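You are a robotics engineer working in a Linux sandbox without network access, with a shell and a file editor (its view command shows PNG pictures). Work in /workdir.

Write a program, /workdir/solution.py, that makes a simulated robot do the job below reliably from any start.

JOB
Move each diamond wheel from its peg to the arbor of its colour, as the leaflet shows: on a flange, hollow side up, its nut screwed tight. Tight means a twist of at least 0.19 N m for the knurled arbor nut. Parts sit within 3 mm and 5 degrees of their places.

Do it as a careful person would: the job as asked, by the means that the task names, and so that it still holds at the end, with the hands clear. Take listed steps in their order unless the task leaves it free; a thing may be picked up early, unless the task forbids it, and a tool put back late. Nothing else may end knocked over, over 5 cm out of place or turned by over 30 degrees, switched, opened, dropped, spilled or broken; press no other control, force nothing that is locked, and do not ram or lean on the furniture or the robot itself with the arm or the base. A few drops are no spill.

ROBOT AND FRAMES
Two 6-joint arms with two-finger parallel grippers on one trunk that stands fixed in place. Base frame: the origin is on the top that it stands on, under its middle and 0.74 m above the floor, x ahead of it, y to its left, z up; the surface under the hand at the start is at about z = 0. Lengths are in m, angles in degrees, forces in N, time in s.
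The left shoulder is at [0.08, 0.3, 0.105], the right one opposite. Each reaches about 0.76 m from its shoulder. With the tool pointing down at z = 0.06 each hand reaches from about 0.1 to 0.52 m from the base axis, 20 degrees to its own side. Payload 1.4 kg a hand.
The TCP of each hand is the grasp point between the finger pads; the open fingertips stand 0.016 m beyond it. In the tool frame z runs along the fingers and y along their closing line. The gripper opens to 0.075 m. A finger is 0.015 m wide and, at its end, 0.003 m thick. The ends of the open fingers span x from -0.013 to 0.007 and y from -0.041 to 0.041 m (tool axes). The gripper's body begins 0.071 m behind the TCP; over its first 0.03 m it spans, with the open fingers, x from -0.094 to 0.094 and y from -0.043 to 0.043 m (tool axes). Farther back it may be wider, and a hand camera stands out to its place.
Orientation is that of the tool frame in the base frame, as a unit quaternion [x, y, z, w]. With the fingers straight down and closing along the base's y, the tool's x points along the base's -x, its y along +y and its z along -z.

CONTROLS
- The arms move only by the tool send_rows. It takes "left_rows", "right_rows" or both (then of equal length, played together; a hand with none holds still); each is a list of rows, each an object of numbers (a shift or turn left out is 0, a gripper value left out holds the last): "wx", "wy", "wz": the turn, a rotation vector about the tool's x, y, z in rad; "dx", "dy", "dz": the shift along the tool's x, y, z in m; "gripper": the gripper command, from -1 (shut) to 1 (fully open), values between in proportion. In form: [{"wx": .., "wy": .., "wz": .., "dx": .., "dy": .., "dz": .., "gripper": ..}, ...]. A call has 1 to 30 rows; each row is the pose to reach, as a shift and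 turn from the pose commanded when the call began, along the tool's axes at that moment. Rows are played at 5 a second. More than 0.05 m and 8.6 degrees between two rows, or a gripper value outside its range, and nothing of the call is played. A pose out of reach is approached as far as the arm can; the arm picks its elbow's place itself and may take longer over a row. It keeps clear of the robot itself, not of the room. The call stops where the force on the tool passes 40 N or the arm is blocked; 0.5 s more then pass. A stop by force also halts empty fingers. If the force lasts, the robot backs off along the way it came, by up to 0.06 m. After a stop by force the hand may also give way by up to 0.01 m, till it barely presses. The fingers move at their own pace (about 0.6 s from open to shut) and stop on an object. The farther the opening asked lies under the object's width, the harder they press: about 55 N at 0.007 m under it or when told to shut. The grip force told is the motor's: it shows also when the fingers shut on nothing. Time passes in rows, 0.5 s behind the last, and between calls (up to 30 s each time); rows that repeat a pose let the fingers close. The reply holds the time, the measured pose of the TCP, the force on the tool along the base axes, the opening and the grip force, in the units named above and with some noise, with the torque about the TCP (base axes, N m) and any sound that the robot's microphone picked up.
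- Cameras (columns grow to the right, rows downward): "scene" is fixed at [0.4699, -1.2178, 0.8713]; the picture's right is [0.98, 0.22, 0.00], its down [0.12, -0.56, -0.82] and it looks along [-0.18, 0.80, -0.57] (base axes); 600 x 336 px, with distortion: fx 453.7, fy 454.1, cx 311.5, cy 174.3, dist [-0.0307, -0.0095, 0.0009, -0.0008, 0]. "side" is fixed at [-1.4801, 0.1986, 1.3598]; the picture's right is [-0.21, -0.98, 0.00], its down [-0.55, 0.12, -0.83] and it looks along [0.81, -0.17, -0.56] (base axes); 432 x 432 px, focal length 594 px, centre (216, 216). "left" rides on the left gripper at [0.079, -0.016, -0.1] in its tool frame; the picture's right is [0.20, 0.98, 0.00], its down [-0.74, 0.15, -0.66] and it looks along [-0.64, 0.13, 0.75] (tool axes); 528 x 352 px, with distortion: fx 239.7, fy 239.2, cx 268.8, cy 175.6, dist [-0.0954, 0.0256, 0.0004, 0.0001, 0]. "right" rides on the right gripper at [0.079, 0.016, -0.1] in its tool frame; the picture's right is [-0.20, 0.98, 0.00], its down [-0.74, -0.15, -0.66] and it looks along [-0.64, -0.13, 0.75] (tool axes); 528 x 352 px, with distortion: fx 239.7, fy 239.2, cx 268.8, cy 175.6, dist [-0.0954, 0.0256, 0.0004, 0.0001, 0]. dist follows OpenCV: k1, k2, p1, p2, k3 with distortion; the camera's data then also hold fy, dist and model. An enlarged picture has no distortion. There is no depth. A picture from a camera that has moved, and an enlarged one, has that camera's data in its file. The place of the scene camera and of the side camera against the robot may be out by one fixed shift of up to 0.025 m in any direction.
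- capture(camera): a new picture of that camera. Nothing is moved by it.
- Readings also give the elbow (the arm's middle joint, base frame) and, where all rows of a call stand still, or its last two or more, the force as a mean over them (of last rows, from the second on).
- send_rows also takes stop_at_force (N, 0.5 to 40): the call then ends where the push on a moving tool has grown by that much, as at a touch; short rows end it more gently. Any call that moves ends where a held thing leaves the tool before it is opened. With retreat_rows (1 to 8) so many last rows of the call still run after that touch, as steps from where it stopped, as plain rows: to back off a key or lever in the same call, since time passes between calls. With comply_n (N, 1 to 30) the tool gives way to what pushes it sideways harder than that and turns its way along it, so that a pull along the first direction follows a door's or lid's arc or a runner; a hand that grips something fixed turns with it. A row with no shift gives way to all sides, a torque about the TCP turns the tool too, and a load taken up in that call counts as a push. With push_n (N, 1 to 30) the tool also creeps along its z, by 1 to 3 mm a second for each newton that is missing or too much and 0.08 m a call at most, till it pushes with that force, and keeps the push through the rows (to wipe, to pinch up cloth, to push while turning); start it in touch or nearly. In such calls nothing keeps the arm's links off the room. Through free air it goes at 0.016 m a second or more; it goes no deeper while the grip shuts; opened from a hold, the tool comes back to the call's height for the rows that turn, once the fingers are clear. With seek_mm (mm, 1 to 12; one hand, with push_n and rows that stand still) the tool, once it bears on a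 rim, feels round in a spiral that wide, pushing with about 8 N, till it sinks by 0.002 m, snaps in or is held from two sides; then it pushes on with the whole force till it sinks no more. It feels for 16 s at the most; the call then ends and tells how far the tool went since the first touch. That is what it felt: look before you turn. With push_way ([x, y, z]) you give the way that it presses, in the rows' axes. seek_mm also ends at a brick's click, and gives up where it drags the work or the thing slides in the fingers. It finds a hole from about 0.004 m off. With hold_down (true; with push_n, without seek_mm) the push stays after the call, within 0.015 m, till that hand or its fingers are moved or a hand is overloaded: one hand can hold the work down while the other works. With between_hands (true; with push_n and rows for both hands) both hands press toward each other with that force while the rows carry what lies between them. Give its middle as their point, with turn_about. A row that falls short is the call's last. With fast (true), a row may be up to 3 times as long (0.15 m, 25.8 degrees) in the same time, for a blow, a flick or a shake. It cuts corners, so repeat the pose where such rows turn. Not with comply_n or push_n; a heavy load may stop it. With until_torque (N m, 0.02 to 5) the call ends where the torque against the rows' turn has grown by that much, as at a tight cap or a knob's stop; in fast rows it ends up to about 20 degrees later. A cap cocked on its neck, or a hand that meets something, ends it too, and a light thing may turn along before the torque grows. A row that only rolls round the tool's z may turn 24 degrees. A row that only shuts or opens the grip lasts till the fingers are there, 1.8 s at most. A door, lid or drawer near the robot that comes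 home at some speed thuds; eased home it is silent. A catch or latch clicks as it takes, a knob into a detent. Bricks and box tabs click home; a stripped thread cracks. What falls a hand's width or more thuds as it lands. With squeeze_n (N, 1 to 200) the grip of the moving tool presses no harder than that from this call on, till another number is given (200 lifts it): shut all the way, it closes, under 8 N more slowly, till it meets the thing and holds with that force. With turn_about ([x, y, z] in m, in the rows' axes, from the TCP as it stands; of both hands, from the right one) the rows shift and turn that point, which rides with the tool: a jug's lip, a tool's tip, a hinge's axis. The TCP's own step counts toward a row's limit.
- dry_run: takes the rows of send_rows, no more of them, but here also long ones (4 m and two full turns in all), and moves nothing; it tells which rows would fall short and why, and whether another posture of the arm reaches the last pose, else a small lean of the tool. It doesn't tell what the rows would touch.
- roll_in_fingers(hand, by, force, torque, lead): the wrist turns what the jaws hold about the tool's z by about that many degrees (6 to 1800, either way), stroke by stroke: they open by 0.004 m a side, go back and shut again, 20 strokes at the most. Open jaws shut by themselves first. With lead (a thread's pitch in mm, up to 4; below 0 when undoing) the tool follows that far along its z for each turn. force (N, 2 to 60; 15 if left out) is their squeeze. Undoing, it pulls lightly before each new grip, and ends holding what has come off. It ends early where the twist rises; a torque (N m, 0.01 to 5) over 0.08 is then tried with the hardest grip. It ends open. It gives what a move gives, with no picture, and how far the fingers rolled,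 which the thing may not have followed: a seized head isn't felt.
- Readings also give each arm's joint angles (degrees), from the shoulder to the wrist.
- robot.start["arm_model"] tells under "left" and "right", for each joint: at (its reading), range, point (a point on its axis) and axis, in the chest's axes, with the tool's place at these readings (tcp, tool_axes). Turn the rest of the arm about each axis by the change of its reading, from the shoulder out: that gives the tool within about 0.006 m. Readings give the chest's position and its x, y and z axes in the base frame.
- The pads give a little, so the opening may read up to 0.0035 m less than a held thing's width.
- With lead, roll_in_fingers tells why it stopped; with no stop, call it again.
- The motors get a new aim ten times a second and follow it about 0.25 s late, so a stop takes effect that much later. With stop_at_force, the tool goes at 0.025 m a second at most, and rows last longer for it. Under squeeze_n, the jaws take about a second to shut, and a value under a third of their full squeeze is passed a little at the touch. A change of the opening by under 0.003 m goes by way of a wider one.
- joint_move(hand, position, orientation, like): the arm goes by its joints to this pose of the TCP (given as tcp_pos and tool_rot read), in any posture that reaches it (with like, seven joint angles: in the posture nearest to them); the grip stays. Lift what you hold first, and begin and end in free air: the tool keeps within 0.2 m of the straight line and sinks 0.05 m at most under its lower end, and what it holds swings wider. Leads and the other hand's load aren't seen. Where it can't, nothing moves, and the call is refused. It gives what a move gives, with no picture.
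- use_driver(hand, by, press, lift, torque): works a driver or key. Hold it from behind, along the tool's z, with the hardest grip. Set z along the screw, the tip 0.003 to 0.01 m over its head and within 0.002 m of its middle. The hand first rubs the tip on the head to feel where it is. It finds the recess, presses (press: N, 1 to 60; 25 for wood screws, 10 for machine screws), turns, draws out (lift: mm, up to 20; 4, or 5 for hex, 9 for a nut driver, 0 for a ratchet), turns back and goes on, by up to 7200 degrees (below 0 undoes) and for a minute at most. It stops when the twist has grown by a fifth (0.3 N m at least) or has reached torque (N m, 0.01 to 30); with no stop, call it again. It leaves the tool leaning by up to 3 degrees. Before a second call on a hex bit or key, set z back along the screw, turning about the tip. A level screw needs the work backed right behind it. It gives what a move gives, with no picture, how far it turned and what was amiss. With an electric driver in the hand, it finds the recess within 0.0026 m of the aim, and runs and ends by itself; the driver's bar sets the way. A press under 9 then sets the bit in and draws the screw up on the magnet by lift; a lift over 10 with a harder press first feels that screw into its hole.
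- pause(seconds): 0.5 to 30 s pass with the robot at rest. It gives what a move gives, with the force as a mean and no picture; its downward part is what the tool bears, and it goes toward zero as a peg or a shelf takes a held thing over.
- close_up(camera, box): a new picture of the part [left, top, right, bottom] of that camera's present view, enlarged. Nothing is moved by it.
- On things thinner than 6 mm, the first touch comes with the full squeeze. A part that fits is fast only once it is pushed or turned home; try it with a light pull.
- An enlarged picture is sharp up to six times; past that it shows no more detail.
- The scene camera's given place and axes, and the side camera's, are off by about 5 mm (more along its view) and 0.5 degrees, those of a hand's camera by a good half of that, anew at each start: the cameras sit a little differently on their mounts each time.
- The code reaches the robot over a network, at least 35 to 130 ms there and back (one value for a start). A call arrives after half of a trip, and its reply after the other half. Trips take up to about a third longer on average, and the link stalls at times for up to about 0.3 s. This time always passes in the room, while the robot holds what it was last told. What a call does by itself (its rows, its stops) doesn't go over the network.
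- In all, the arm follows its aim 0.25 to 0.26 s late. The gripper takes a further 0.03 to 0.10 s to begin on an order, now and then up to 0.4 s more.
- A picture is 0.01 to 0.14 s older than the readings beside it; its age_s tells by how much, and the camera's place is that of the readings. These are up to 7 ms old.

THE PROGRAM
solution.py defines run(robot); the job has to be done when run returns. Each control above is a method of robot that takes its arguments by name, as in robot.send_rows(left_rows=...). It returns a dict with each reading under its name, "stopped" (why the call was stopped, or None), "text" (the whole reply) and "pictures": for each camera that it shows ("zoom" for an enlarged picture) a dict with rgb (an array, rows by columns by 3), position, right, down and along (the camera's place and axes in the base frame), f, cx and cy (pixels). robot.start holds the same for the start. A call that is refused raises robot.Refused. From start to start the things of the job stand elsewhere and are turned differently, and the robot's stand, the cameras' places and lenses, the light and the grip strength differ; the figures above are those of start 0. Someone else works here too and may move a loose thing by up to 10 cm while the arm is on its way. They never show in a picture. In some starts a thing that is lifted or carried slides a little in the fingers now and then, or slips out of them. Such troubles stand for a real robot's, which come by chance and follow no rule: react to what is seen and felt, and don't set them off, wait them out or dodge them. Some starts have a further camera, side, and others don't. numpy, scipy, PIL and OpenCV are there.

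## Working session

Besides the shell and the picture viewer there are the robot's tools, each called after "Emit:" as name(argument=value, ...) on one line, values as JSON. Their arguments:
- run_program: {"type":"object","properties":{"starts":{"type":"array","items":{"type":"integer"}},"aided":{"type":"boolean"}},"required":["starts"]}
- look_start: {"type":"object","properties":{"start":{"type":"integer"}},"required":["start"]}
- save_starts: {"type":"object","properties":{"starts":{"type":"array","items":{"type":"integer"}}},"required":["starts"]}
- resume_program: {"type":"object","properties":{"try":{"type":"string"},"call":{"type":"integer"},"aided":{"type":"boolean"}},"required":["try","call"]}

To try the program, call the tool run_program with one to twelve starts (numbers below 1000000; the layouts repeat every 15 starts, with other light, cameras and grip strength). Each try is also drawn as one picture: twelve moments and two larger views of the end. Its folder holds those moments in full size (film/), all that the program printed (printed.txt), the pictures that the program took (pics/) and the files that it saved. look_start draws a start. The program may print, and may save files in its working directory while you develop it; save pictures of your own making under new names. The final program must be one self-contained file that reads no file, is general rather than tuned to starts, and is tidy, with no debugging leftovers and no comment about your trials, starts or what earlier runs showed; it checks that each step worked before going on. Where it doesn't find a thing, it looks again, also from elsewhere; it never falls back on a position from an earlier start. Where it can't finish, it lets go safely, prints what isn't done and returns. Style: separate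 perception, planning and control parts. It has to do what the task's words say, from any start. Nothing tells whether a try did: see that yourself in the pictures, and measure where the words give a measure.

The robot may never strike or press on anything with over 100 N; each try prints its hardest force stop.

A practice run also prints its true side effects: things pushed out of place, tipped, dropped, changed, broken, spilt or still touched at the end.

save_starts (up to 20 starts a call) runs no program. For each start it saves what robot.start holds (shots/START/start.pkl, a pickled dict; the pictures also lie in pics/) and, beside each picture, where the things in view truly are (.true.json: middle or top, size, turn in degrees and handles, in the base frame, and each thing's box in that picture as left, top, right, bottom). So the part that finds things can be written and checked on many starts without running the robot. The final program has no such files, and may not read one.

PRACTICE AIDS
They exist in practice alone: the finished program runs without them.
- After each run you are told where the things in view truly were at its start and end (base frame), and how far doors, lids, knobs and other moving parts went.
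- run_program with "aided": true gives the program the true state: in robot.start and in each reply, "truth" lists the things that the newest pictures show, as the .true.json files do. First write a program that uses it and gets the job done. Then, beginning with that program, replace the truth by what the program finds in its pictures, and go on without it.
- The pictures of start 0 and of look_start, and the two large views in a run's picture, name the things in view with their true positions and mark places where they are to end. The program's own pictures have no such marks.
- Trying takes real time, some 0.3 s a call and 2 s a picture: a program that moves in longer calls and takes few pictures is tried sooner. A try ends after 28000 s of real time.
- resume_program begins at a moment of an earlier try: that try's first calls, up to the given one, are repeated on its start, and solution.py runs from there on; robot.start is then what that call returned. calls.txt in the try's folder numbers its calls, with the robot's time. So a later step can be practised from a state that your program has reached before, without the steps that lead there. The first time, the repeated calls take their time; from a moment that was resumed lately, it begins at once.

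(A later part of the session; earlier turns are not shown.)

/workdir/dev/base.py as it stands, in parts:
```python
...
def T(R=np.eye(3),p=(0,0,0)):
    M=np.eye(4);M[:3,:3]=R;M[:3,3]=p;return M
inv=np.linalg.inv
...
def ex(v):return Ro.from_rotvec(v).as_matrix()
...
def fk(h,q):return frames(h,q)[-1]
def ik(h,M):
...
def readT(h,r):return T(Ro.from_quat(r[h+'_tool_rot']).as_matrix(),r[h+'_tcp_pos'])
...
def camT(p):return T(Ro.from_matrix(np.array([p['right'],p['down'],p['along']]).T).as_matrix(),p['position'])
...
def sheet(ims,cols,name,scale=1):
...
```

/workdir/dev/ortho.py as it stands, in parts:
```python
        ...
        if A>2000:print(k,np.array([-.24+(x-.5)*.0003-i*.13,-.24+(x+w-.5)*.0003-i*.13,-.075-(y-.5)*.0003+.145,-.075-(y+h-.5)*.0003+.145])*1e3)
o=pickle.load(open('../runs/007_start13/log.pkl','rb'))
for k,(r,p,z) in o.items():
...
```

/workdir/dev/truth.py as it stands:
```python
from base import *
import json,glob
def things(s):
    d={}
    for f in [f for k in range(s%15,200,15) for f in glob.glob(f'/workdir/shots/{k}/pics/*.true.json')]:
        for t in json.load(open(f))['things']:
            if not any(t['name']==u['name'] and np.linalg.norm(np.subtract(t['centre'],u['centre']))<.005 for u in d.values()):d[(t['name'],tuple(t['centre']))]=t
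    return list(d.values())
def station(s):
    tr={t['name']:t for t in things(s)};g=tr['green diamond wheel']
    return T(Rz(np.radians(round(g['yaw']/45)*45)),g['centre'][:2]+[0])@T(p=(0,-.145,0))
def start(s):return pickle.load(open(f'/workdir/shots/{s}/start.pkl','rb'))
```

View /workdir/v/a.png

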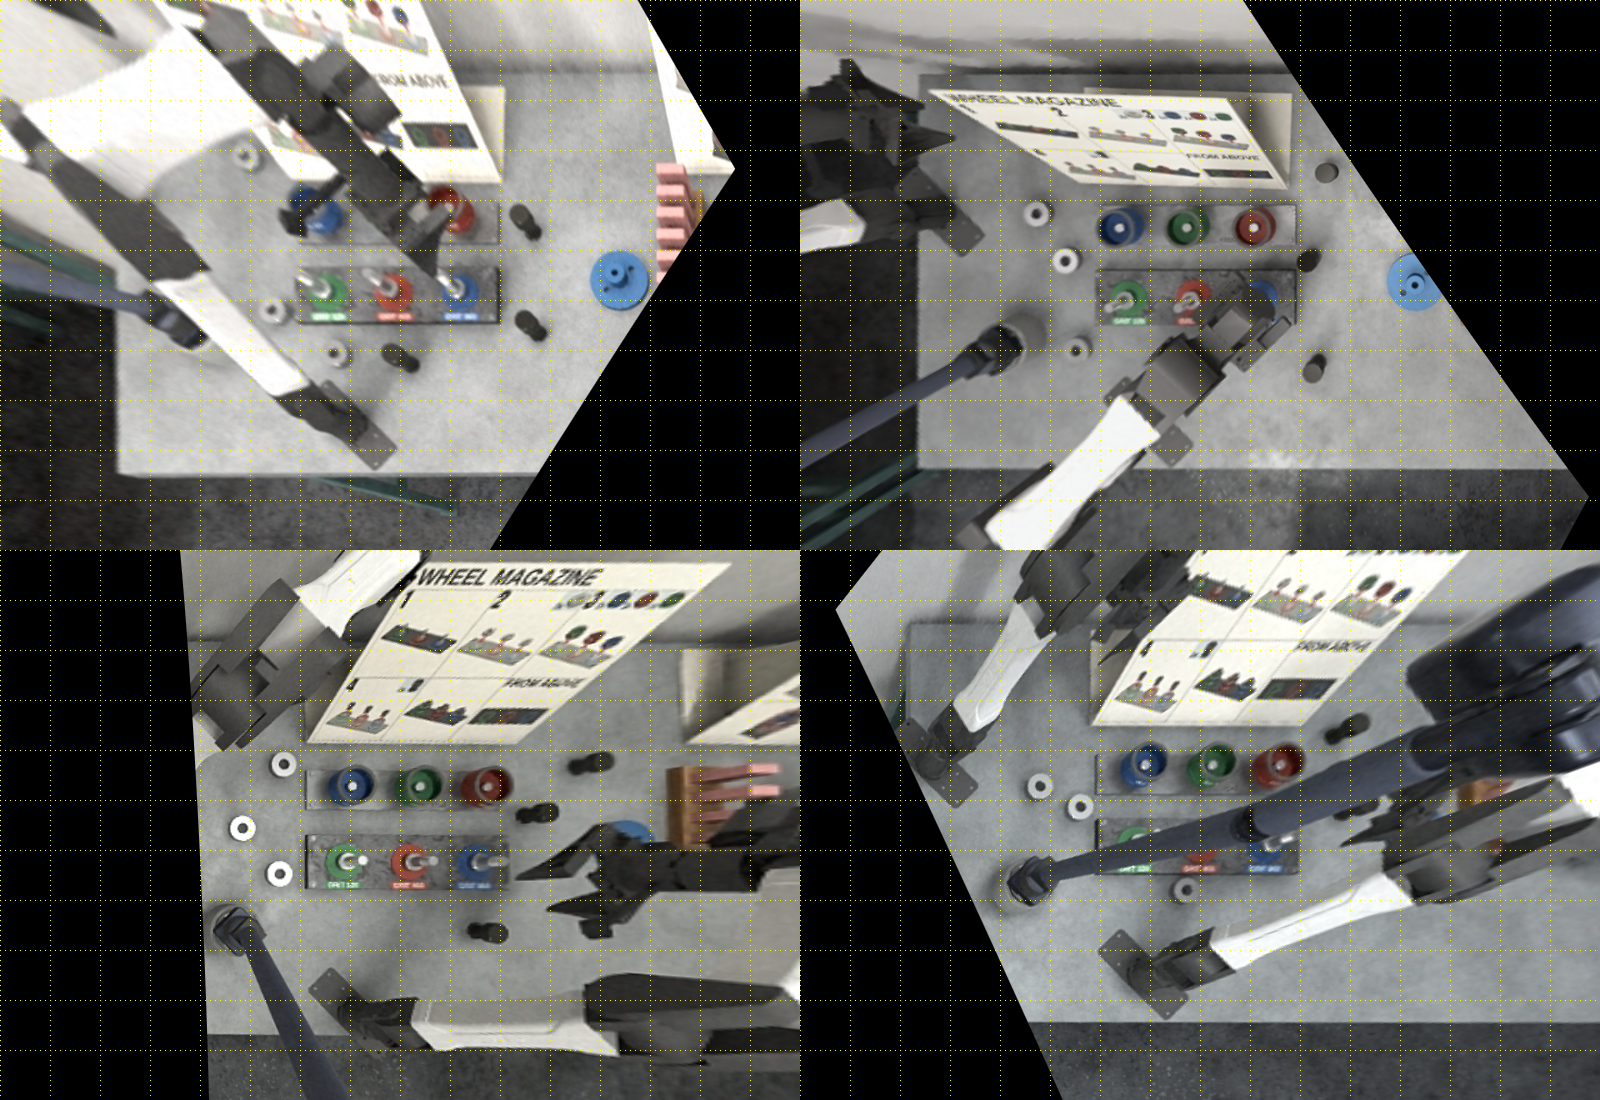

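```bash
cd /workdir; mkdir -p src; cat > src/10_geometry.py <<'E'
"""Mount three diamond wheels on their arbors: flanges first, then wheels, then nuts.

Everything is reckoned in the frame of the arbor plate: its origin lies on the bench
under the middle arbor, x runs along the row of arbors and y towards the feed pegs.
Lengths are in metres and angles in radians; a pose is a 4 x 4 matrix.
"""
import heapq
import itertools
from collections import namedtuple

import cv2
import numpy as np
from scipy.spatial.transform import Rotation

MM = 1e-3
DEG = np.pi / 180
UP = np.array([0.0, 0.0, 1.0])


class Setback(Exception):
    """A step did not work; the state has to be looked at again."""


# --------------------------------------------------------------------------- geometry

def pose(turn=(0, 0, 0), at=(0, 0, 0)):
    """Poses from rotation vectors and positions, broadcast against each other."""
    turn, at = np.broadcast_arrays(np.asarray(turn, float), np.asarray(at, float))
    out = np.zeros(at.shape[:-1] + (4, 4))
    matrices = Rotation.from_rotvec(np.array(turn).reshape(-1, 3)).as_matrix()
    out[..., :3, :3] = matrices.reshape(at.shape[:-1] + (3, 3))
    out[..., :3, 3] = at
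    out[..., 3, 3] = 1
    return out


def hinge(axis, angle, at=(0, 0, 0)):
    """Poses turned about one coordinate axis (0, 1 or 2)."""
    out = np.tile(np.eye(4), np.shape(angle) + (1, 1))
    i, j = (axis + 1) % 3, (axis + 2) % 3
    out[..., i, i] = out[..., j, j] = np.cos(angle)
    out[..., j, i] = np.sin(angle)
    out[..., i, j] = -out[..., j, i]
    out[..., :3, 3] = at
    return out


def shift(x=0.0, y=0.0, z=0.0):
    return hinge(2, 0.0, (x, y, z))


inverse = np.linalg.inv


def carry(frame, points):
    """Points of a frame, given in the frame's parent."""
    return np.asarray(points) @ frame[:3, :3].T + frame[:3, 3]


def local(frame, points):
    return (np.asarray(points) - frame[:3, 3]) @ frame[:3, :3]


def nudge(frame, step):
    """Turn a frame about its own origin by step[:3] and shift it by step[3:]."""
    step = np.asarray(step)
    out = pose(step[..., :3]) @ frame
    out[..., :3, 3] = frame[..., :3, 3] + step[..., 3:]
    return out


def gap(a, b):
    """The step that nudges a into b."""
    turn = b[..., :3, :3] @ np.swapaxes(a[..., :3, :3], -1, -2)
    vector = Rotation.from_matrix(turn.reshape(-1, 3, 3)).as_rotvec().reshape(turn.shape[:-1])
    return np.concatenate([vector, b[..., :3, 3] - a[..., :3, 3]], -1)


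def length(vectors):
    return np.linalg.norm(vectors, axis=-1)


def unit(vectors):
    return vectors / (length(vectors)[..., None] + 1e-12)


def lean(frame):
    """The angle between a frame's z axis and the vertical."""
    return np.arccos(np.clip(frame[..., 2, 2], -1, 1))


def circle(count):
    angle = np.linspace(0, 2 * np.pi, count, endpoint=False)
    return np.stack([np.cos(angle), np.sin(angle), 0 * angle], -1)


def spread(turn, move):
    """A pose covariance from standard deviations, one for all axes or one for each."""
    return np.diag(np.r_[np.broadcast_to(turn, 3), np.broadcast_to(move, 3)] ** 2 + 1e-14)

E
cat > src/20_shapes.py <<'E'

# ----------------------------------------------------------------- perception: shapes

COLOURS = ("red", "green", "blue")
GREY, OWN = 3, -1                    # picture channel of an edge: brightness, or the thing's colour
NEAR, FAR, BOTH = 1, -1, 0           # the half of a circle, as the camera sees it
MORE, LESS, EITHER = 1, -1, 0        # the channel inside an edge against outside


def edge_rows(points, tangents, outwards, channel, sense):
    """Edge samples, one a row: point, tangent, outward direction, channel, sense."""
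    columns = np.broadcast_arrays(points, tangents, outwards)
    return np.c_[np.hstack(columns), np.tile([channel, sense], (len(points), 1))]


def line_rows(a, b, outward, channel, sense, count):
    a, b = np.asarray(a, float), np.asarray(b, float)
    along = np.linspace(0.1, 0.9, count)[:, None]
    return edge_rows(a + along * (b - a), unit(b - a), outward, channel, sense)


class Shape:
    """A solid turned about z, with the edges that it shows. Given in millimetres.

    tubes: (inner radius, outer radius, bottom, top) make up the solid;
    rings: (radius, height, half, channel, sense) are circular edges;
    walls: (radius, bottom, top, channel, sense) show as two outlines each;
    lines: ready edge rows of straight edges.
    """

    def __init__(self, tubes=(), rings=(), walls=(), lines=()):
        self.tubes = np.reshape(tubes, (-1, 4)) * MM
        self.rings, self.walls, self.lines = rings, walls, list(lines)
        self.radius = self.tubes[:, 1].max(initial=0)
        self.height = self.tubes[:, 3].max(initial=0)

    def edges(self, eye):
        rows = list(self.lines)
        for radius, z, half, channel, sense in self.rings:
            out = circle(int(24 + 1.2 * radius))
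            out = out[half * (out @ eye - radius * MM) >= 0]
            rows.append(edge_rows((out * radius + UP * z) * MM, np.cross(UP, out), out, channel, sense))
        for radius, bottom, top, channel, sense in self.walls:
            if length(eye[:2]) > 1.5 * radius * MM:
                for side in (1, -1):
                    angle = np.arctan2(eye[1], eye[0]) + side * np.arccos(radius * MM / length(eye[:2]))
                    out = np.array([np.cos(angle), np.sin(angle), 0])
                    ends = [(out * radius + UP * z) * MM for z in (bottom, top)]
                    rows.append(line_rows(*ends, out, channel, sense, int(2 + (top - bottom) / 4)))
        return np.vstack(rows)

    def hides(self, points, eye, grow=-0.6 * MM):
        """Which points lie behind the solid, grown by that much."""
        hidden = np.zeros(len(points), bool)
        ray = eye - points
        rise = np.where(abs(ray[:, 2]) < 1e-9, 1e-9, ray[:, 2])
        closest = -(points[:, :2] * ray[:, :2]).sum(1) / ((ray[:, :2] ** 2).sum(1) + 1e-12)
        for inner, outer, bottom, top in self.tubes:
            ends = [np.clip((z - points[:, 2]) / rise, 0, 1) for z in (bottom - grow, top + grow)]
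            first, last = np.minimum(*ends), np.maximum(*ends)
            radii = [length(points[:, :2] + ray[:, :2] * t[:, None])
                     for t in (first, last, np.clip(closest, first, last))]
            through_wall = (np.maximum(radii[0], radii[1]) > inner - grow) | (inner == 0)
            hidden |= (last > first) & (radii[2] < outer + grow) & through_wall
        return hidden

    def distance(self, points):
        radius, z = length(points[..., :2]), points[..., 2]
        best = np.full(radius.shape, np.inf)
        for inner, outer, bottom, top in self.tubes:
            across = np.maximum(radius - outer, inner - radius) if inner else radius - outer
            best = np.minimum(best, corner_distance(np.stack([across, np.maximum(z - top, bottom - z)], -1)))
        return best


def corner_distance(beyond):
    """Signed distance from a solid, given how far a point lies beyond its faces."""
    return length(np.maximum(beyond, 0)) + np.minimum(beyond.max(-1), 0)


def rectangle_rows(x, y, z, channel, sense, spacing):
    corners = np.array([(x[0], y[0], z), (x[1], y[0], z), (x[1], y[1], z), (x[0], y[1], z)]) * MM
    return [line_rows(a, b, np.cross(unit(b - a), UP), channel, sense, 2 + int(length(b - a) / MM / spacing))
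            for a, b in zip(corners, np.roll(corners, -1, 0))]


PITCH = 130 * MM                     # between neighbouring arbors, and pegs
PEG_ROW = 145 * MM
ARBOR_COLOURS = (1, 0, 2)            # along x, as the leaflet shows
SHOULDER_TOP, STUD_TOP = 28 * MM, 67 * MM
PEG_SEAT, PEG_TOP = 24 * MM, 40 * MM
WHEEL_FLOOR, WHEEL_WALL = 8 * MM, 34 * MM

ARBOR = Shape(
    tubes=[(0, 36, 12, 15), (0, 17, 15, 28), (0, 10, 28, 66)],
    rings=[(36, 15, FAR, OWN, MORE), (36, 12.5, NEAR, OWN, MORE), (16.8, 27.7, FAR, OWN, LESS),
           (8.4, 66.9, BOTH, GREY, EITHER)],
    walls=[(9.9, 30, 64, GREY, EITHER)],
    lines=rectangle_rows((-35, 35), (-53.4, -38.8), 12, OWN, MORE, 6))
PEG = Shape(
    tubes=[(0, 20, 8, 24), (0, 9, 24, 39.5)],
    rings=[(8.2, 40, BOTH, GREY, EITHER)])
PLATES = Shape(lines=rectangle_rows((-200, 200), (-55, 55), 11.5, GREY, EITHER, 12))
FLANGE = Shape(
    tubes=[(11, 25, 0, 14)],
    rings=[(24.8, 13.8, FAR, GREY, EITHER), (24.5, 14, NEAR, GREY, EITHER), (11.2, 13.8, NEAR, GREY, EITHER),
           (11.3, 13.8, FAR, GREY, EITHER), (25, 0.3, NEAR, GREY, EITHER), (11, 0.3, FAR, GREY, EITHER)],
    walls=[(25, 1, 13, GREY, EITHER)])
WHEEL = Shape(
    tubes=[(11, 37.5, 0, 8), (30.5, 37.5, 8, 28)],
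    rings=[(37.3, 27.8, FAR, GREY, EITHER), (37.3, 26, NEAR, OWN, LESS), (37.3, 0.2, NEAR, OWN, MORE),
           (30.5, 28, NEAR, OWN, MORE), (30.5, 26, FAR, OWN, MORE), (11, 8, NEAR, OWN, LESS)],
    walls=[(37.3, 1, 25, OWN, MORE)])
NUT = Shape(
    tubes=[(0, 16, 0, 3), (0, 13, 3, 26), (0, 19, 26, 44)],
    rings=[(18.7, 43.7, FAR, GREY, EITHER), (18.2, 44, NEAR, GREY, MORE), (18.8, 26.3, NEAR, GREY, LESS),
           (16, 0.3, NEAR, GREY, LESS), (16, 2.7, FAR, GREY, LESS)],
    walls=[(18.9, 27, 43, GREY, LESS), (13, 4, 25, GREY, LESS)])


def finger_shape(opening):
    """The outlines of both fingers in the tool's frame."""
    tip, tip_outer, knee, root = (5, 0, 16), (5, 2, 16), (6, 5, -15), (7, 15, -45)
    heel, spine = (-3, 0, 15), (-22, 0, -6)
    outline = [(tip, tip_outer, (1, 0, 1), 6), (tip_outer, knee, (0, 1, 0), 12), (knee, root, (0, 1, 0), 8)]
    rows = []
    for side in (1, -1):
        mirror, offset = np.array([1, side, 1]), np.array([0, side * opening / 2, 0])
        for a, b, out, count in outline + [(tip, heel, (0, -1, 0), 5), (heel, spine, (0, -1, 0), 10)]:
            rows.append(line_rows(mirror * a * MM + offset, mirror * b * MM + offset,
                                  mirror * out, GREY, LESS, count))
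    return Shape(lines=rows)


def gripper_hulls(opening):
    """Convex pieces that cover what the hand camera sees of its own gripper."""
    blade = np.array([(7, -1, 18), (7, 3, 18), (-5, -1, 17), (-5, 3, 17),
                      (8, -1, -15), (8, 6, -15), (-34, -1, -15), (-34, 6, -15)])
    root = np.r_[blade[4:], [(9, -1, -66), (9, 24, -66), (-94, -1, -66), (-94, 24, -66)]]
    body = np.array(list(itertools.product((-94, -12), (-64, 64), (-110, -62))))
    fingers = [piece * (1, side, 1) * MM + (0, side * opening / 2, 0)
               for piece in (blade, root) for side in (1, -1)]
    return fingers + [body * MM]


class Body:
    """A thing in the room: where it is believed to be and how surely (None: fixed)."""

    def __init__(self, kind, shape, frame, colour=None, cov=None):
        self.kind, self.shape, self.pose, self.colour, self.cov = kind, shape, frame, colour, cov
        self.held = False
        self.seat = None             # the peg or arbor that it is on

    @property
    def at(self):
        return self.pose[:3, 3]

    @property
    def middle(self):
        return carry(self.pose, UP * self.shape.height / 2)

    def __str__(self):
        return self.kind if self.colour is None else f"{COLOURS[self.colour]} {self.kind}"

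E
cat > src/30_pictures.py <<'E'

# --------------------------------------------------------------- perception: pictures

class View:
    """One picture as four channels (red, green and blue excess, brightness) with its lens."""

    def __init__(self, picture, balance=None):
        rgb = cv2.GaussianBlur(np.asarray(picture["rgb"], np.float32), (0, 0), 0.7)
        if balance is None:
            some = rgb[::4, ::4].reshape(-1, 3) + 1
            balance = np.median(some / some.mean(1, keepdims=True), 0)
        rgb = rgb / balance
        grey = rgb.mean(2, keepdims=True)
        self.balance, self.rgb = balance, rgb
        self.channels = np.dstack([1.5 * (rgb - grey), grey]).astype(np.float32)
        self.size = np.array(rgb.shape[1::-1])
        self.focal = np.array([picture["f"], picture.get("fy", picture["f"])])
        self.centre = np.array([picture["cx"], picture["cy"]]) - 0.5
        self.distortion = picture.get("dist")
        self.blocked = np.zeros(rgb.shape[:2], np.uint8)

    def project(self, points):
        """Pixels of points in the camera's frame."""
        flat = np.clip(points[..., :2] / np.maximum(points[..., 2:], 1e-6), -3, 3)
        if self.distortion is not None:
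            k1, k2, p1, p2, k3 = self.distortion
            x, y = flat[..., 0], flat[..., 1]
            r2 = np.minimum(x * x + y * y, 2.2)
            gain = 1 + r2 * (k1 + r2 * (k2 + r2 * k3))
            flat = np.stack([x * gain + 2 * p1 * x * y + p2 * (r2 + 2 * x * x),
                             y * gain + 2 * p2 * x * y + p1 * (r2 + 2 * y * y)], -1)
        return flat * self.focal + self.centre

    def block(self, points):
        """Mark the outline of a convex piece, in the camera's frame, as of no use."""
        if points[:, 2].min() > 0.005:
            cv2.fillConvexPoly(self.blocked, cv2.convexHull(self.project(points).round().astype(np.int32)), 1)

    def shows(self, points, border=4):
        pixels = self.project(points)
        inside = ((pixels >= border) & (pixels <= self.size - 1 - border)).all(-1) & (points[..., 2] > 0.02)
        index = np.clip(pixels.round().astype(int), 0, self.size - 1)
        return inside & (self.blocked[index[..., 1], index[..., 0]] == 0)

    def painted(self):
        """For each pixel and colour, how surely it is paint of that colour (0 to 1)."""
        others = np.maximum(np.roll(self.rgb, 1, 2), np.roll(self.rgb, 2, 2))
        purity = (self.rgb - others) / (self.rgb + 20)
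        return np.clip((purity - (0.14, 0.05, 0.09)) / 0.08, 0, 1).astype(np.float32)


def sample(image, pixels):
    """Bilinear values of an image at an array of pixels; zero outside."""
    flat = pixels.reshape(-1, 2).astype(np.float32)
    grid = np.resize(flat, (len(flat) // 1024 + 1, 1024, 2))
    values = cv2.remap(image, grid, None, cv2.INTER_LINEAR)
    return values.reshape((-1,) + image.shape[2:])[:len(flat)].reshape(pixels.shape[:-1] + image.shape[2:])


Marks = namedtuple("Marks", "owner point normal offset strength pixel")
Fit = namedtuple("Fit", "camera camera_cov poses covs support count evidence")
Evidence = namedtuple("Evidence", "camera information pull")


def visible_edges(eye, bodies, poses, wanted):
    """Edge rows of the wanted bodies that nothing known hides, and each row's body."""
    rows, owners = [np.zeros((0, 11))], []
    for i in wanted:
        edges = bodies[i].shape.edges(local(poses[i], eye))
        edges[:, :9] = (edges[:, :9].reshape(-1, 3) @ poses[i][:3, :3].T).reshape(-1, 9)
        edges[:, :3] += poses[i][:3, 3]
        edges[edges[:, 9] == OWN, 9] = bodies[i].colour
        rows.append(edges)
        owners += [i] * len(edges)
    rows, owners = np.vstack(rows), np.array(owners, int)
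    for i, (body, frame) in enumerate(zip(bodies, poses)):
        grow = np.where(owners == i, -0.6 * MM, 2 * MM) if body.held else -0.6 * MM
        seen = ~body.shape.hides(local(frame, rows[:, :3]), local(frame, eye), grow)
        rows, owners = rows[seen], owners[seen]
    return rows, owners


def find_marks(views, camera, rows, owners, reach, least_pixels=2.0):
    """For each edge sample, the nearest strong edge across it, in the sharpest view of it."""
    points = rows[:, :3]
    normals = unit(np.cross(points - camera[:3, 3], rows[:, 3:6]))
    normals *= np.where((normals * rows[:, 6:9]).sum(1) < 0, -1, 1)[:, None]
    seen, across = local(camera, points), normals @ camera[:3, :3]
    offset, strength, pixel = np.zeros((3, len(rows)))
    steps = np.linspace(-1, 1, 25)
    for view in views[::-1]:
        pick = np.flatnonzero((pixel == 0) & view.shows(seen, 6))
        if not len(pick):
            continue
        middle = view.project(seen[pick])
        way = (view.project(seen[pick] + across[pick] * MM) - middle) / MM
        pixel[pick] = 1 / length(way)
        window = np.maximum(reach, least_pixels * pixel[pick])[:, None]
        half = np.maximum(window / 12, 0.9 * pixel[pick, None])
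        each, channel, sense = np.arange(len(pick)), rows[pick, 9].astype(int), rows[pick, 10:]
        places = [middle[:, None] + (window * steps + s * half)[..., None] * way[:, None] for s in (-1, 1)]
        inner, outer = (sample(view.channels, np.clip(p, 2, view.size - 3))[each, :, channel] for p in places)
        rise = np.where(sense == EITHER, abs(inner - outer), (inner - outer) * sense)
        peaks = (rise[:, 1:-1] >= rise[:, :-2]) & (rise[:, 1:-1] > rise[:, 2:])
        best = np.argmax(peaks * rise[:, 1:-1] * np.exp(-1.2 * steps[1:-1] ** 2), 1)
        before, top, after = (rise[each, best + k] for k in range(3))
        finer = np.clip(0.5 * (before - after) / np.minimum(before - 2 * top + after, -1e-6), -1, 1)
        offset[pick] = window[:, 0] * (steps[best + 1] + finer / 12)
        strength[pick] = peaks[each, best] * np.maximum(top, 0) ** 2 / (top ** 2 + 4.0 ** 2)
    used = pixel > 0
    return Marks(*(a[used] for a in (owners, points, normals, offset, strength, pixel)))


def fit_scene(views, camera, camera_cov, bodies, reach, only=None):
    """Move the camera and the loose bodies until their edges lie on those of the pictures.

    Both keep to their priors. Held bodies ride with the camera. The evidence is what the
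    edges alone say about the camera; support is each body's share of edges that were met.
    """
    wanted = [i for i, body in enumerate(bodies) if only is None or body in only]
    free = [i for i in wanted if bodies[i].cov is not None]
    size = 6 + 6 * len(free)
    prior, moved = np.zeros((size, size)), np.zeros(size)
    for k, cov in enumerate([camera_cov] + [bodies[i].cov for i in free]):
        prior[6 * k:6 * k + 6, 6 * k:6 * k + 6] = inverse(cov)
    first_camera, poses = camera, [body.pose for body in bodies]
    rounds = 3 + int(np.log(max(reach / MM, 1)) / np.log(1.45))
    for window in np.maximum(reach / 1.45 ** np.arange(rounds), MM):
        marks = find_marks(views, camera, *visible_edges(camera[:3, 3], bodies, poses, wanted), window)
        slope = np.zeros((len(marks.owner), size))
        standing = ~np.array([body.held for body in bodies])[marks.owner]
        slope[standing, :6] = -np.c_[np.cross(marks.point - camera[:3, 3], marks.normal), marks.normal][standing]
        for k, i in enumerate(free, 1):
            own = marks.owner == i
            lever = marks.point[own] - poses[i][:3, 3]
            slope[own, 6 * k:6 * k + 6] = np.c_[np.cross(lever, marks.normal[own]), marks.normal[own]]
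        noise = np.hypot(0.8 * marks.pixel, 0.3 * MM + 0.2 * window)
        scale = np.maximum(window / 3.5, 0.5 * marks.pixel)
        step = np.zeros(size)
        for slack in (3, 1.5, 1, 1):
            weight = marks.strength / noise ** 2 / (1 + ((marks.offset - slope @ step) / (slack * scale)) ** 2)
            information = slope.T * weight @ slope
            step = np.linalg.solve(information + prior, slope.T @ (weight * marks.offset) - prior @ moved)
        moved += step
        camera = nudge(first_camera, moved[:6])
        poses = [body.pose for body in bodies]
        for k, i in enumerate(free, 1):
            poses[i] = nudge(poses[i], moved[6 * k:6 * k + 6])
        poses = [camera @ inverse(first_camera) @ p if body.held else p for body, p in zip(bodies, poses)]
    cov = inverse(information + prior)
    covs = {bodies[i]: cov[6 * k:6 * k + 6, 6 * k:6 * k + 6] for k, i in enumerate(free, 1)}
    evidence = Evidence(camera, inverse(cov[:6, :6]) - prior[:6, :6], prior[:6, :6] @ moved[:6])
    marks = find_marks(views, camera, *visible_edges(camera[:3, 3], bodies, poses, wanted), 3 * MM, 3.5)
    met = marks.strength * (abs(marks.offset) < np.maximum(0.8 * MM, 0.9 * marks.pixel))
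    count = np.bincount(marks.owner, minlength=len(bodies))
    support = np.bincount(marks.owner, met, len(bodies)) / np.maximum(count, 1)
    return Fit(camera, cov[:6, :6], dict(zip(bodies, poses)), covs,
               dict(zip(bodies, support)), dict(zip(bodies, count)), evidence)

E
cat > build.sh <<'E'
#!/bin/sh
cd /workdir; cat src/*.py > dev/lib.py
E
chmod +x build.sh; ./build.sh
cat > dev/show.py <<'E'
from lib import *
from base import sheet
def overlay(view,camera,bodies,poses=None,scale=1,gamma=.7):
    im=(255*np.clip(view.rgb/255,0,1)**gamma).astype(np.uint8)
    if scale!=1:im=cv2.resize(im,None,fx=scale,fy=scale,interpolation=cv2.INTER_CUBIC)
    for c in cv2.findContours(view.blocked,cv2.RETR_LIST,cv2.CHAIN_APPROX_SIMPLE)[0]:cv2.polylines(im,[((c+.5)*scale).astype(np.int32)],True,(0,160,255))
    rows,o=visible_edges(camera[:3,3],bodies,[poses[b] if poses else b.pose for b in bodies],range(len(bodies)))
    X=local(camera,rows[:,:3]);X=X[view.shows(X)]
    for u in (view.project(X)+.5)*scale:cv2.rectangle(im,(int(u[0]-.5),int(u[1]-.5)),(int(u[0]+.5),int(u[1]+.5)),(255,255,0),-1)
    return im
E
cat > t.py <<'E'
import sys;sys.path.insert(0,'dev')
from truth import *
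from show import *
import fit0,time
st,log=pickle.load(open('runs/006_start13/log.pkl','rb'))
S=station(13);V,d=pickle.load(open('dev/V1.pkl','rb'))
ims=[];out=[]
for l in log[:6]:
    B=[Body('arbor',ARBOR,shift((i-1)*PITCH),c) for i,c in enumerate(ARBOR_COLOURS)]+[Body('plate',PLATES,shift())]+[Body('peg',PEG,shift(i*PITCH,PEG_ROW)) for i in(-1,0,1)]
    for t in things(13):
        p=local(S,t['centre'])
        if 'diamond' in t['name']:B.append(Body('wheel',WHEEL,shift(p[0],p[1],.024),COLOURS.index(t['name'].split()[0]),spread(0,(MM,MM,0))))
        if 'nut' in t['name']:B.append(Body('nut',NUT,shift(p[0],p[1]),None,spread(0,(MM,MM,0))))
        if 'flange' in t['name']:B.append(Body('flange',FLANGE,shift(p[0],p[1]),None,spread(0,(MM,MM,0))))
    q=ik('right',readT('right',l['r']));cam=T(ex([-0.5143,-0.6318,1.6902]),[.0788-.0026,.0158+.0027,-.0997+.0013])@T(ex(np.radians([0,.17,0])))
    M=inv(S)@T(ex(np.radians([-.17,.04,.08])),[.0086,0,-.0024])@fk('right',q+np.radians([-.35,-.2,-.23,2.4,-1.1,-4.02]));C=M@cam
    vs=[View(l['pic'])];vs+=[View(z,vs[0].balance) for z in l['zoom'][::-1]]
    for v in vs:
        for hl in gripper_hulls(.075):v.block(local(cam,hl))
    t=time.time();f=fit_scene(vs,C,spread(.5*DEG,2*MM),B,4*MM);print(time.time()-t,gap(C,f.camera)/([DEG]*3+[MM]*3),[(str(b),int(f.count[b]),round(float(f.support[b]),2)) for b in B if f.count[b]])
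    ims.append(overlay(vs[-1],f.camera,B,f.poses,1.25));out.append((vs,f.camera,B,f.poses))
    if len(out)==1:first=overlay(vs[0],f.camera,B,f.poses,1.25)
o=pickle.load(open('runs/007_start13/log.pkl','rb'))
for h in('right','left'):
    r,p,z=o[h,1];C=inv(readT(h,r))@camT(z);B=[Body('f',finger_shape(.075),shift())];v=View(z);f=fit_scene([v],C,spread(.3*DEG,2.5*MM),B,8*MM);print(gap(C,f.camera)/([DEG]*3+[MM]*3),f.support[B[0]]);ims.append(overlay(v,f.camera,B,None,1.25))
sheet(ims+[first],3,'v/a.png');pickle.dump(out,open('dev/Z.pkl','wb'))
E
python3 t.py
```

```text
0.4086000919342041 [-0.2366  0.2282  0.0631 -1.1262  0.5524 -0.8213] [('green arbor', 69, 0.78), ('red arbor', 166, 0.85), ('blue arbor', 162, 0.85), ('plate', 55, 0.71), ('peg', 33, 0.69), ('peg', 33, 0.72), ('peg', 8, 0.99), ('green wheel', 128, 0.62), ('red wheel', 80, 0.72), ('blue wheel', 181, 0.72), ('nut', 17, 0.82), ('nut', 81, 0.74), ('nut', 49, 0.78)]
0.3899118900299072 [-0.2986  0.3397  0.271  -0.5895 -1.732  -0.8711] [('green arbor', 141, 0.64), ('red arbor', 159, 0.73), ('blue arbor', 107, 0.63), ('plate', 62, 0.94), ('green wheel', 124, 0.53), ('red wheel', 138, 0.71), ('flange', 11, 0.82), ('blue wheel', 175, 0.65), ('nut', 50, 0.79), ('nut', 125, 0.75), ('nut', 59, 0.67)]
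0.33505702018737793 [-0.2916  0.2222 -0.2337  1.2236  1.1449 -0.7451] [('blue arbor', 26, 0.72), ('plate', 18, 0.8), ('peg', 33, 0.74), ('peg', 33, 0.96), ('peg', 33, 0.78), ('green wheel', 181, 0.75), ('red wheel', 125, 0.78), ('blue wheel', 178, 0.84), ('nut', 93, 0.71)]
0.6139845848083496 [ 0.2653  0.2075 -0.1119  0.4335  0.4114 -1.612 ] [('blue arbor', 153, 0.87), ('plate', 32, 0.61), ('peg', 22, 0.5), ('green wheel', 16, 0.84), ('red wheel', 95, 0.72), ('nut', 106, 0.73), ('nut', 26, 0.8), ('nut', 94, 0.73)]
0.3814980983734131 [ 0.2152  0.6749  0.0982 -0.7011 -2.3144 -1.5316] [('blue arbor', 154, 0.8), ('plate', 22, 0.92), ('red wheel', 58, 0.59), ('nut', 118, 0.7), ('nut', 104, 0.81), ('nut', 60, 0.65)]
0.43428754806518555 [ 0.3157  0.1297  0.187   1.7782 -0.7033 -0.5736] [('green arbor', 125, 0.78), ('red arbor', 89, 0.69), ('blue arbor', 38, 0.1), ('plate', 42, 0.85), ('peg', 8, 0.74), ('flange', 138, 0.73), ('blue wheel', 110, 0.55), ('nut', 71, 0.72), ('nut', 20, 0.22)]
[-0.2371 -0.048  -0.0093 -4.0994  2.0118 -2.6266] 0.7700140157216954
[-0.0854 -0.0426 -0.0392 -4.6162  2.935  -2.7864] 0.5926695532960778
```

View /workdir/v/a.png

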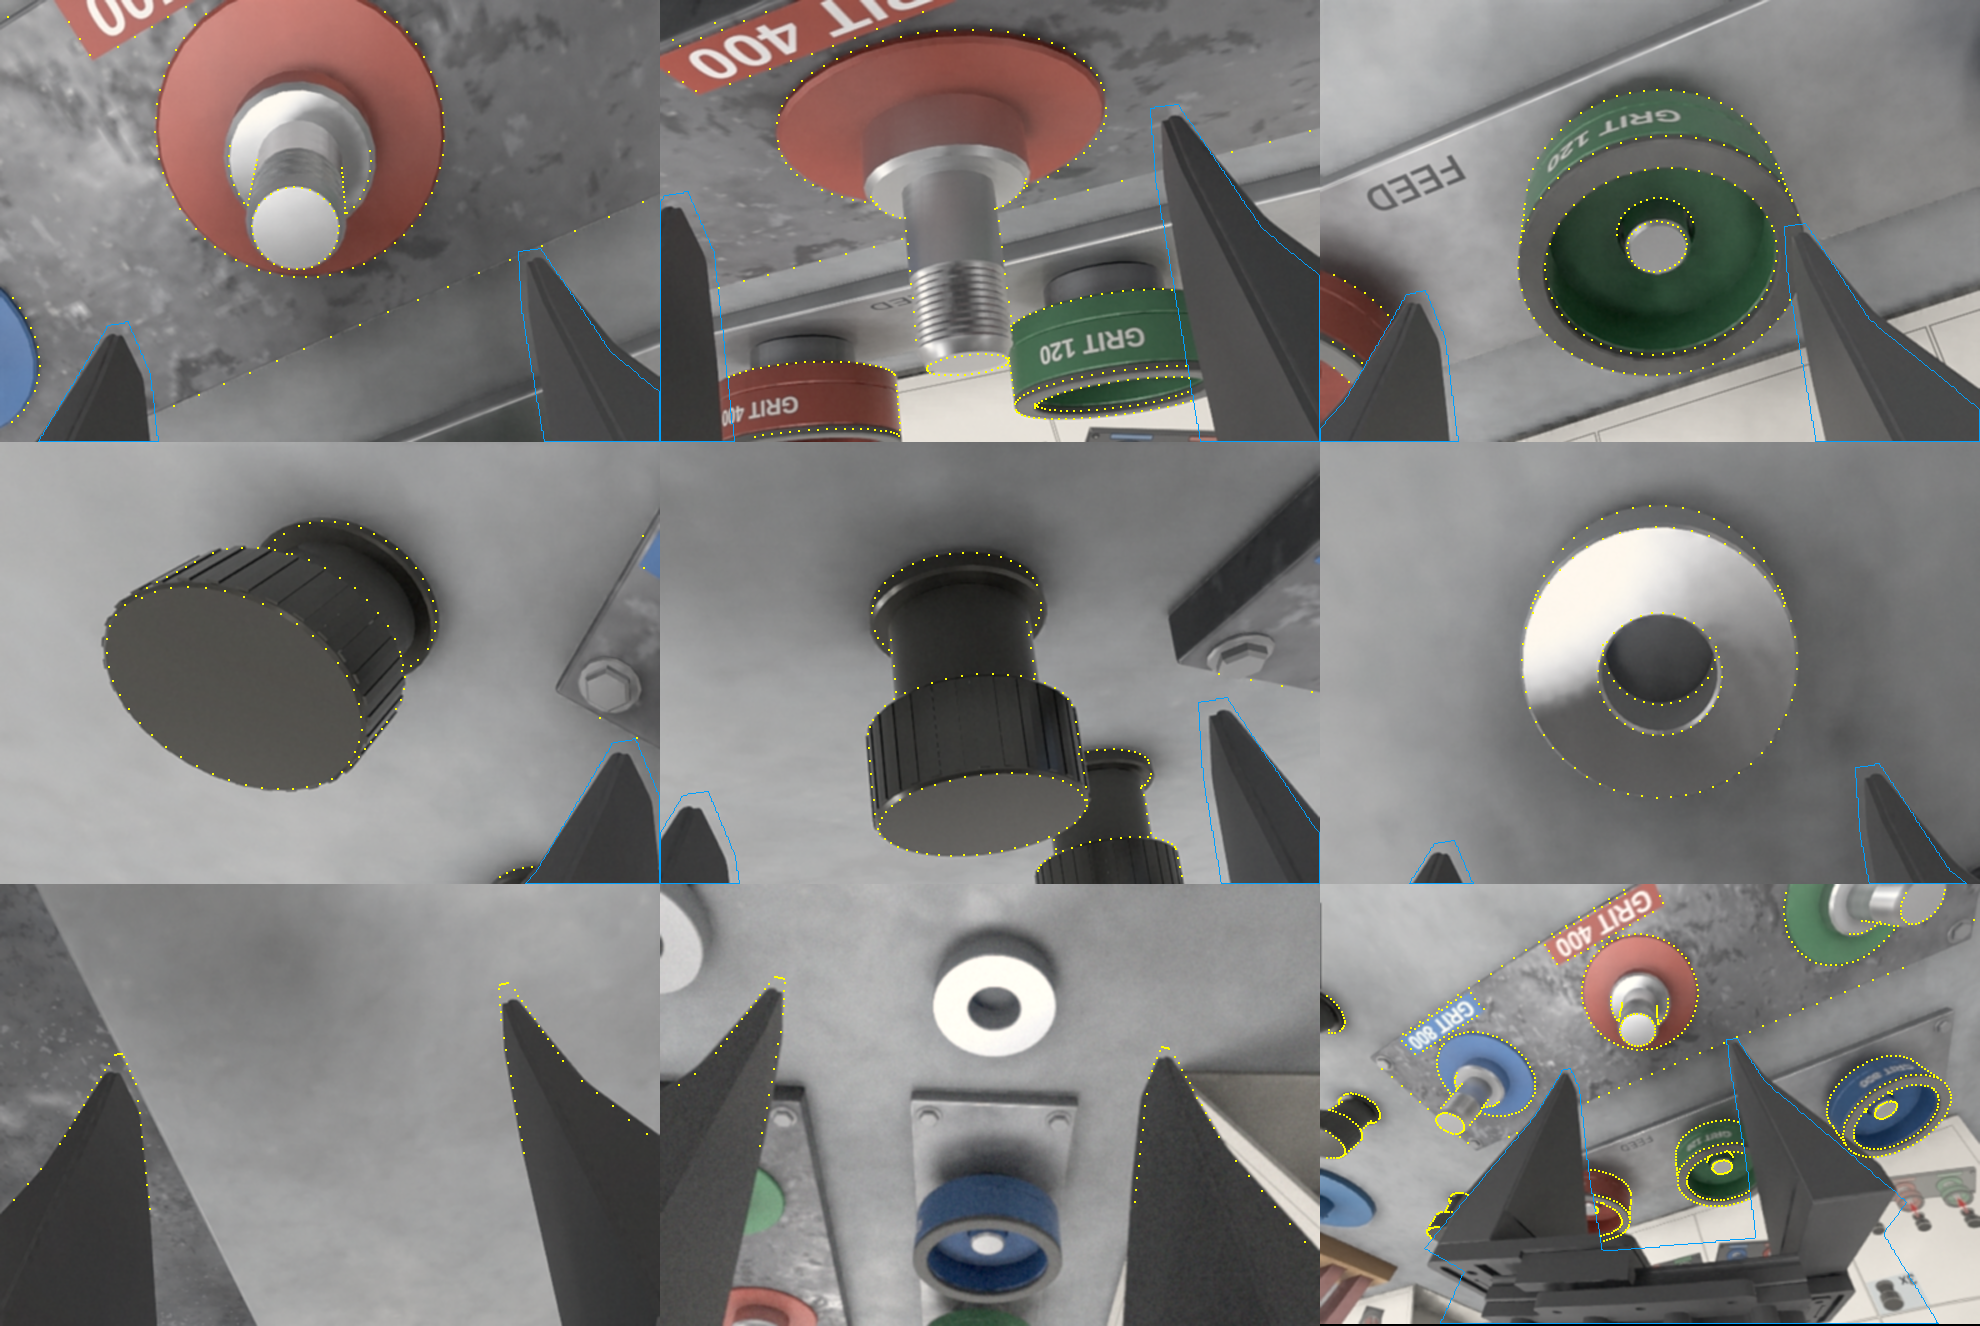

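```bash
cd /workdir; cat > t.py <<'E'
import sys;sys.path.insert(0,'dev')
from truth import *
from show import *
def shape(p,opening):
    tip,to,knee,root,heel,spine=(p[0],0,p[1]),(p[0],p[2],p[1]),(p[3],p[4],p[5]),(p[6],p[7],-45),(p[8],0,p[1]-.5),(p[9],p[10],-6)
    rows=[]
    for side in(1,-1):
        m,o=np.array([1,side,1]),np.array([0,side*opening/2,0])
        for a,b,out,c in[(tip,to,(1,0,1),8),(to,knee,(0,1,0),12),(knee,root,(0,1,0),10),(tip,heel,(0,-1,0),5),(heel,spine,(0,-1,0),10)][:5 if opening>.05 else 3]:rows.append(line_rows(m*a*MM+o,m*b*MM+o,m*out,GREY,LESS,c))
    return np.vstack(rows)
p=np.array([4.5,14,2,6,5.5,-15,7,15,-3,-22,0.]);p0=p.copy()
D=[]
def nominal(h,C):
    C=C.copy();C[:3,3]=[.079,.016 if h=='right' else -.016,-.1];return C
o=pickle.load(open('runs/007_start13/log.pkl','rb'))
for h in('right','left'):
    r,_,z=o[h,1];D.append(dict(h=h,C0=nominal(h,inv(readT(h,r))@camT(z)),vs=[(View(o[h,g][2]),o[h,g][0][h+'_gripper_width']) for g in(1,0,-1)]))
for s in range(35):
    st=start(s)
    for h in('right','left'):D.append(dict(h=h,C0=nominal(h,inv(readT(h,st))@camT(st['pictures'][h])),vs=[(View(st['pictures'][h]),.075)]))
for d in D:
    B=[Body('f',Shape(lines=[shape(p,.075)]),shift())];f=fit_scene([d['vs'][0][0]],d['C0'],spread(.3*DEG,2.5*MM),B,8*MM);d['C']=f.camera;d['s']=f.support[B[0]]
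P=inv(spread(.3*DEG,2*MM))
for w in[3,3,2,2,1.5,1.5,1,1,1,1]:
    H=np.eye(len(p))/9;g=(p0-p)/9;K=[]
    for d in D:
        A=[];Bm=[];r=[];W=[]
        for v,op in d['vs']:
            rows=shape(p,op);m=find_marks([v],d['C'],rows,np.arange(len(rows)),w*MM)
            A.append(np.array([((shape(p+e*.01,op)-rows)[m.owner,:3]*m.normal).sum(1)*100 for e in np.eye(len(p))]).T);Bm.append(-np.c_[np.cross(m.point-d['C'][:3,3],m.normal),m.normal]);r.append(m.offset);W.append(m.strength/(.7*m.pixel)**2/(1+(m.offset/(w*MM/3))**2))
        A,Bm,r,W=np.vstack(A),np.vstack(Bm),np.concatenate(r),np.concatenate(W);Bi=inv(Bm.T*W@Bm+P);gb=Bm.T*W@r-P@gap(d['C0'],d['C']);X=A.T*W@Bm
        H+=A.T*W@A-X@Bi@X.T;g+=A.T*W@r-X@Bi@gb;K.append((Bi,gb,X));d['e']=np.median(abs(r))
    x=np.linalg.solve(H,g);p+=x
    for d,(Bi,gb,X) in zip(D,K):d['C']=nudge(d['C'],Bi@(gb-X.T@x))
print(p.round(2),np.sqrt(np.diag(inv(H))).round(2))
G=np.array([gap(d['C0'],d['C'])/([DEG]*3+[MM]*3) for d in D]);print(G[:2],G[2+26:2+28],G[22],G[::2].mean(0),G[1::2].mean(0),G.std(0),np.percentile([d['e'] for d in D],[50,90,100])*1e3)
sheet([overlay(d['vs'][0][0],d['C'],[Body('f',Shape(lines=[shape(p,.075)]),shift())],None,1.5) for d in D[:2]],2,'v/a.png')
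E
python3 t.py
```

```text
[  6.24  15.3    2.78   8.48   6.27 -14.26   9.1   18.5   -5.17 -21.03  -0.39] [0.24 0.24 0.03 0.25 0.05 0.29 0.26 0.15 0.27 0.41 0.06]
[[-0.8309  0.2707 -0.3391 -3.3782  0.8537  0.8147]
 [ 0.0954  0.19    0.2966 -1.9395  3.9451 -3.3103]] [[-0.6209 -0.0947  0.0295 -2.7947  1.8601  1.3909]
 [-0.1089 -0.3185  0.0932 -1.2415  3.1833 -2.8033]] [-0.4641 -0.0363 -0.1261 -1.9146  1.2004  3.9026] [-0.344   0.0173 -0.021  -0.171  -0.0323  0.2655] [ 0.2414 -0.0373  0.0443  0.1078  0.863  -0.2994] [0.337  0.1517 0.1563 1.9617 1.5379 2.4644] [0.0709 0.0922 0.1835]
```

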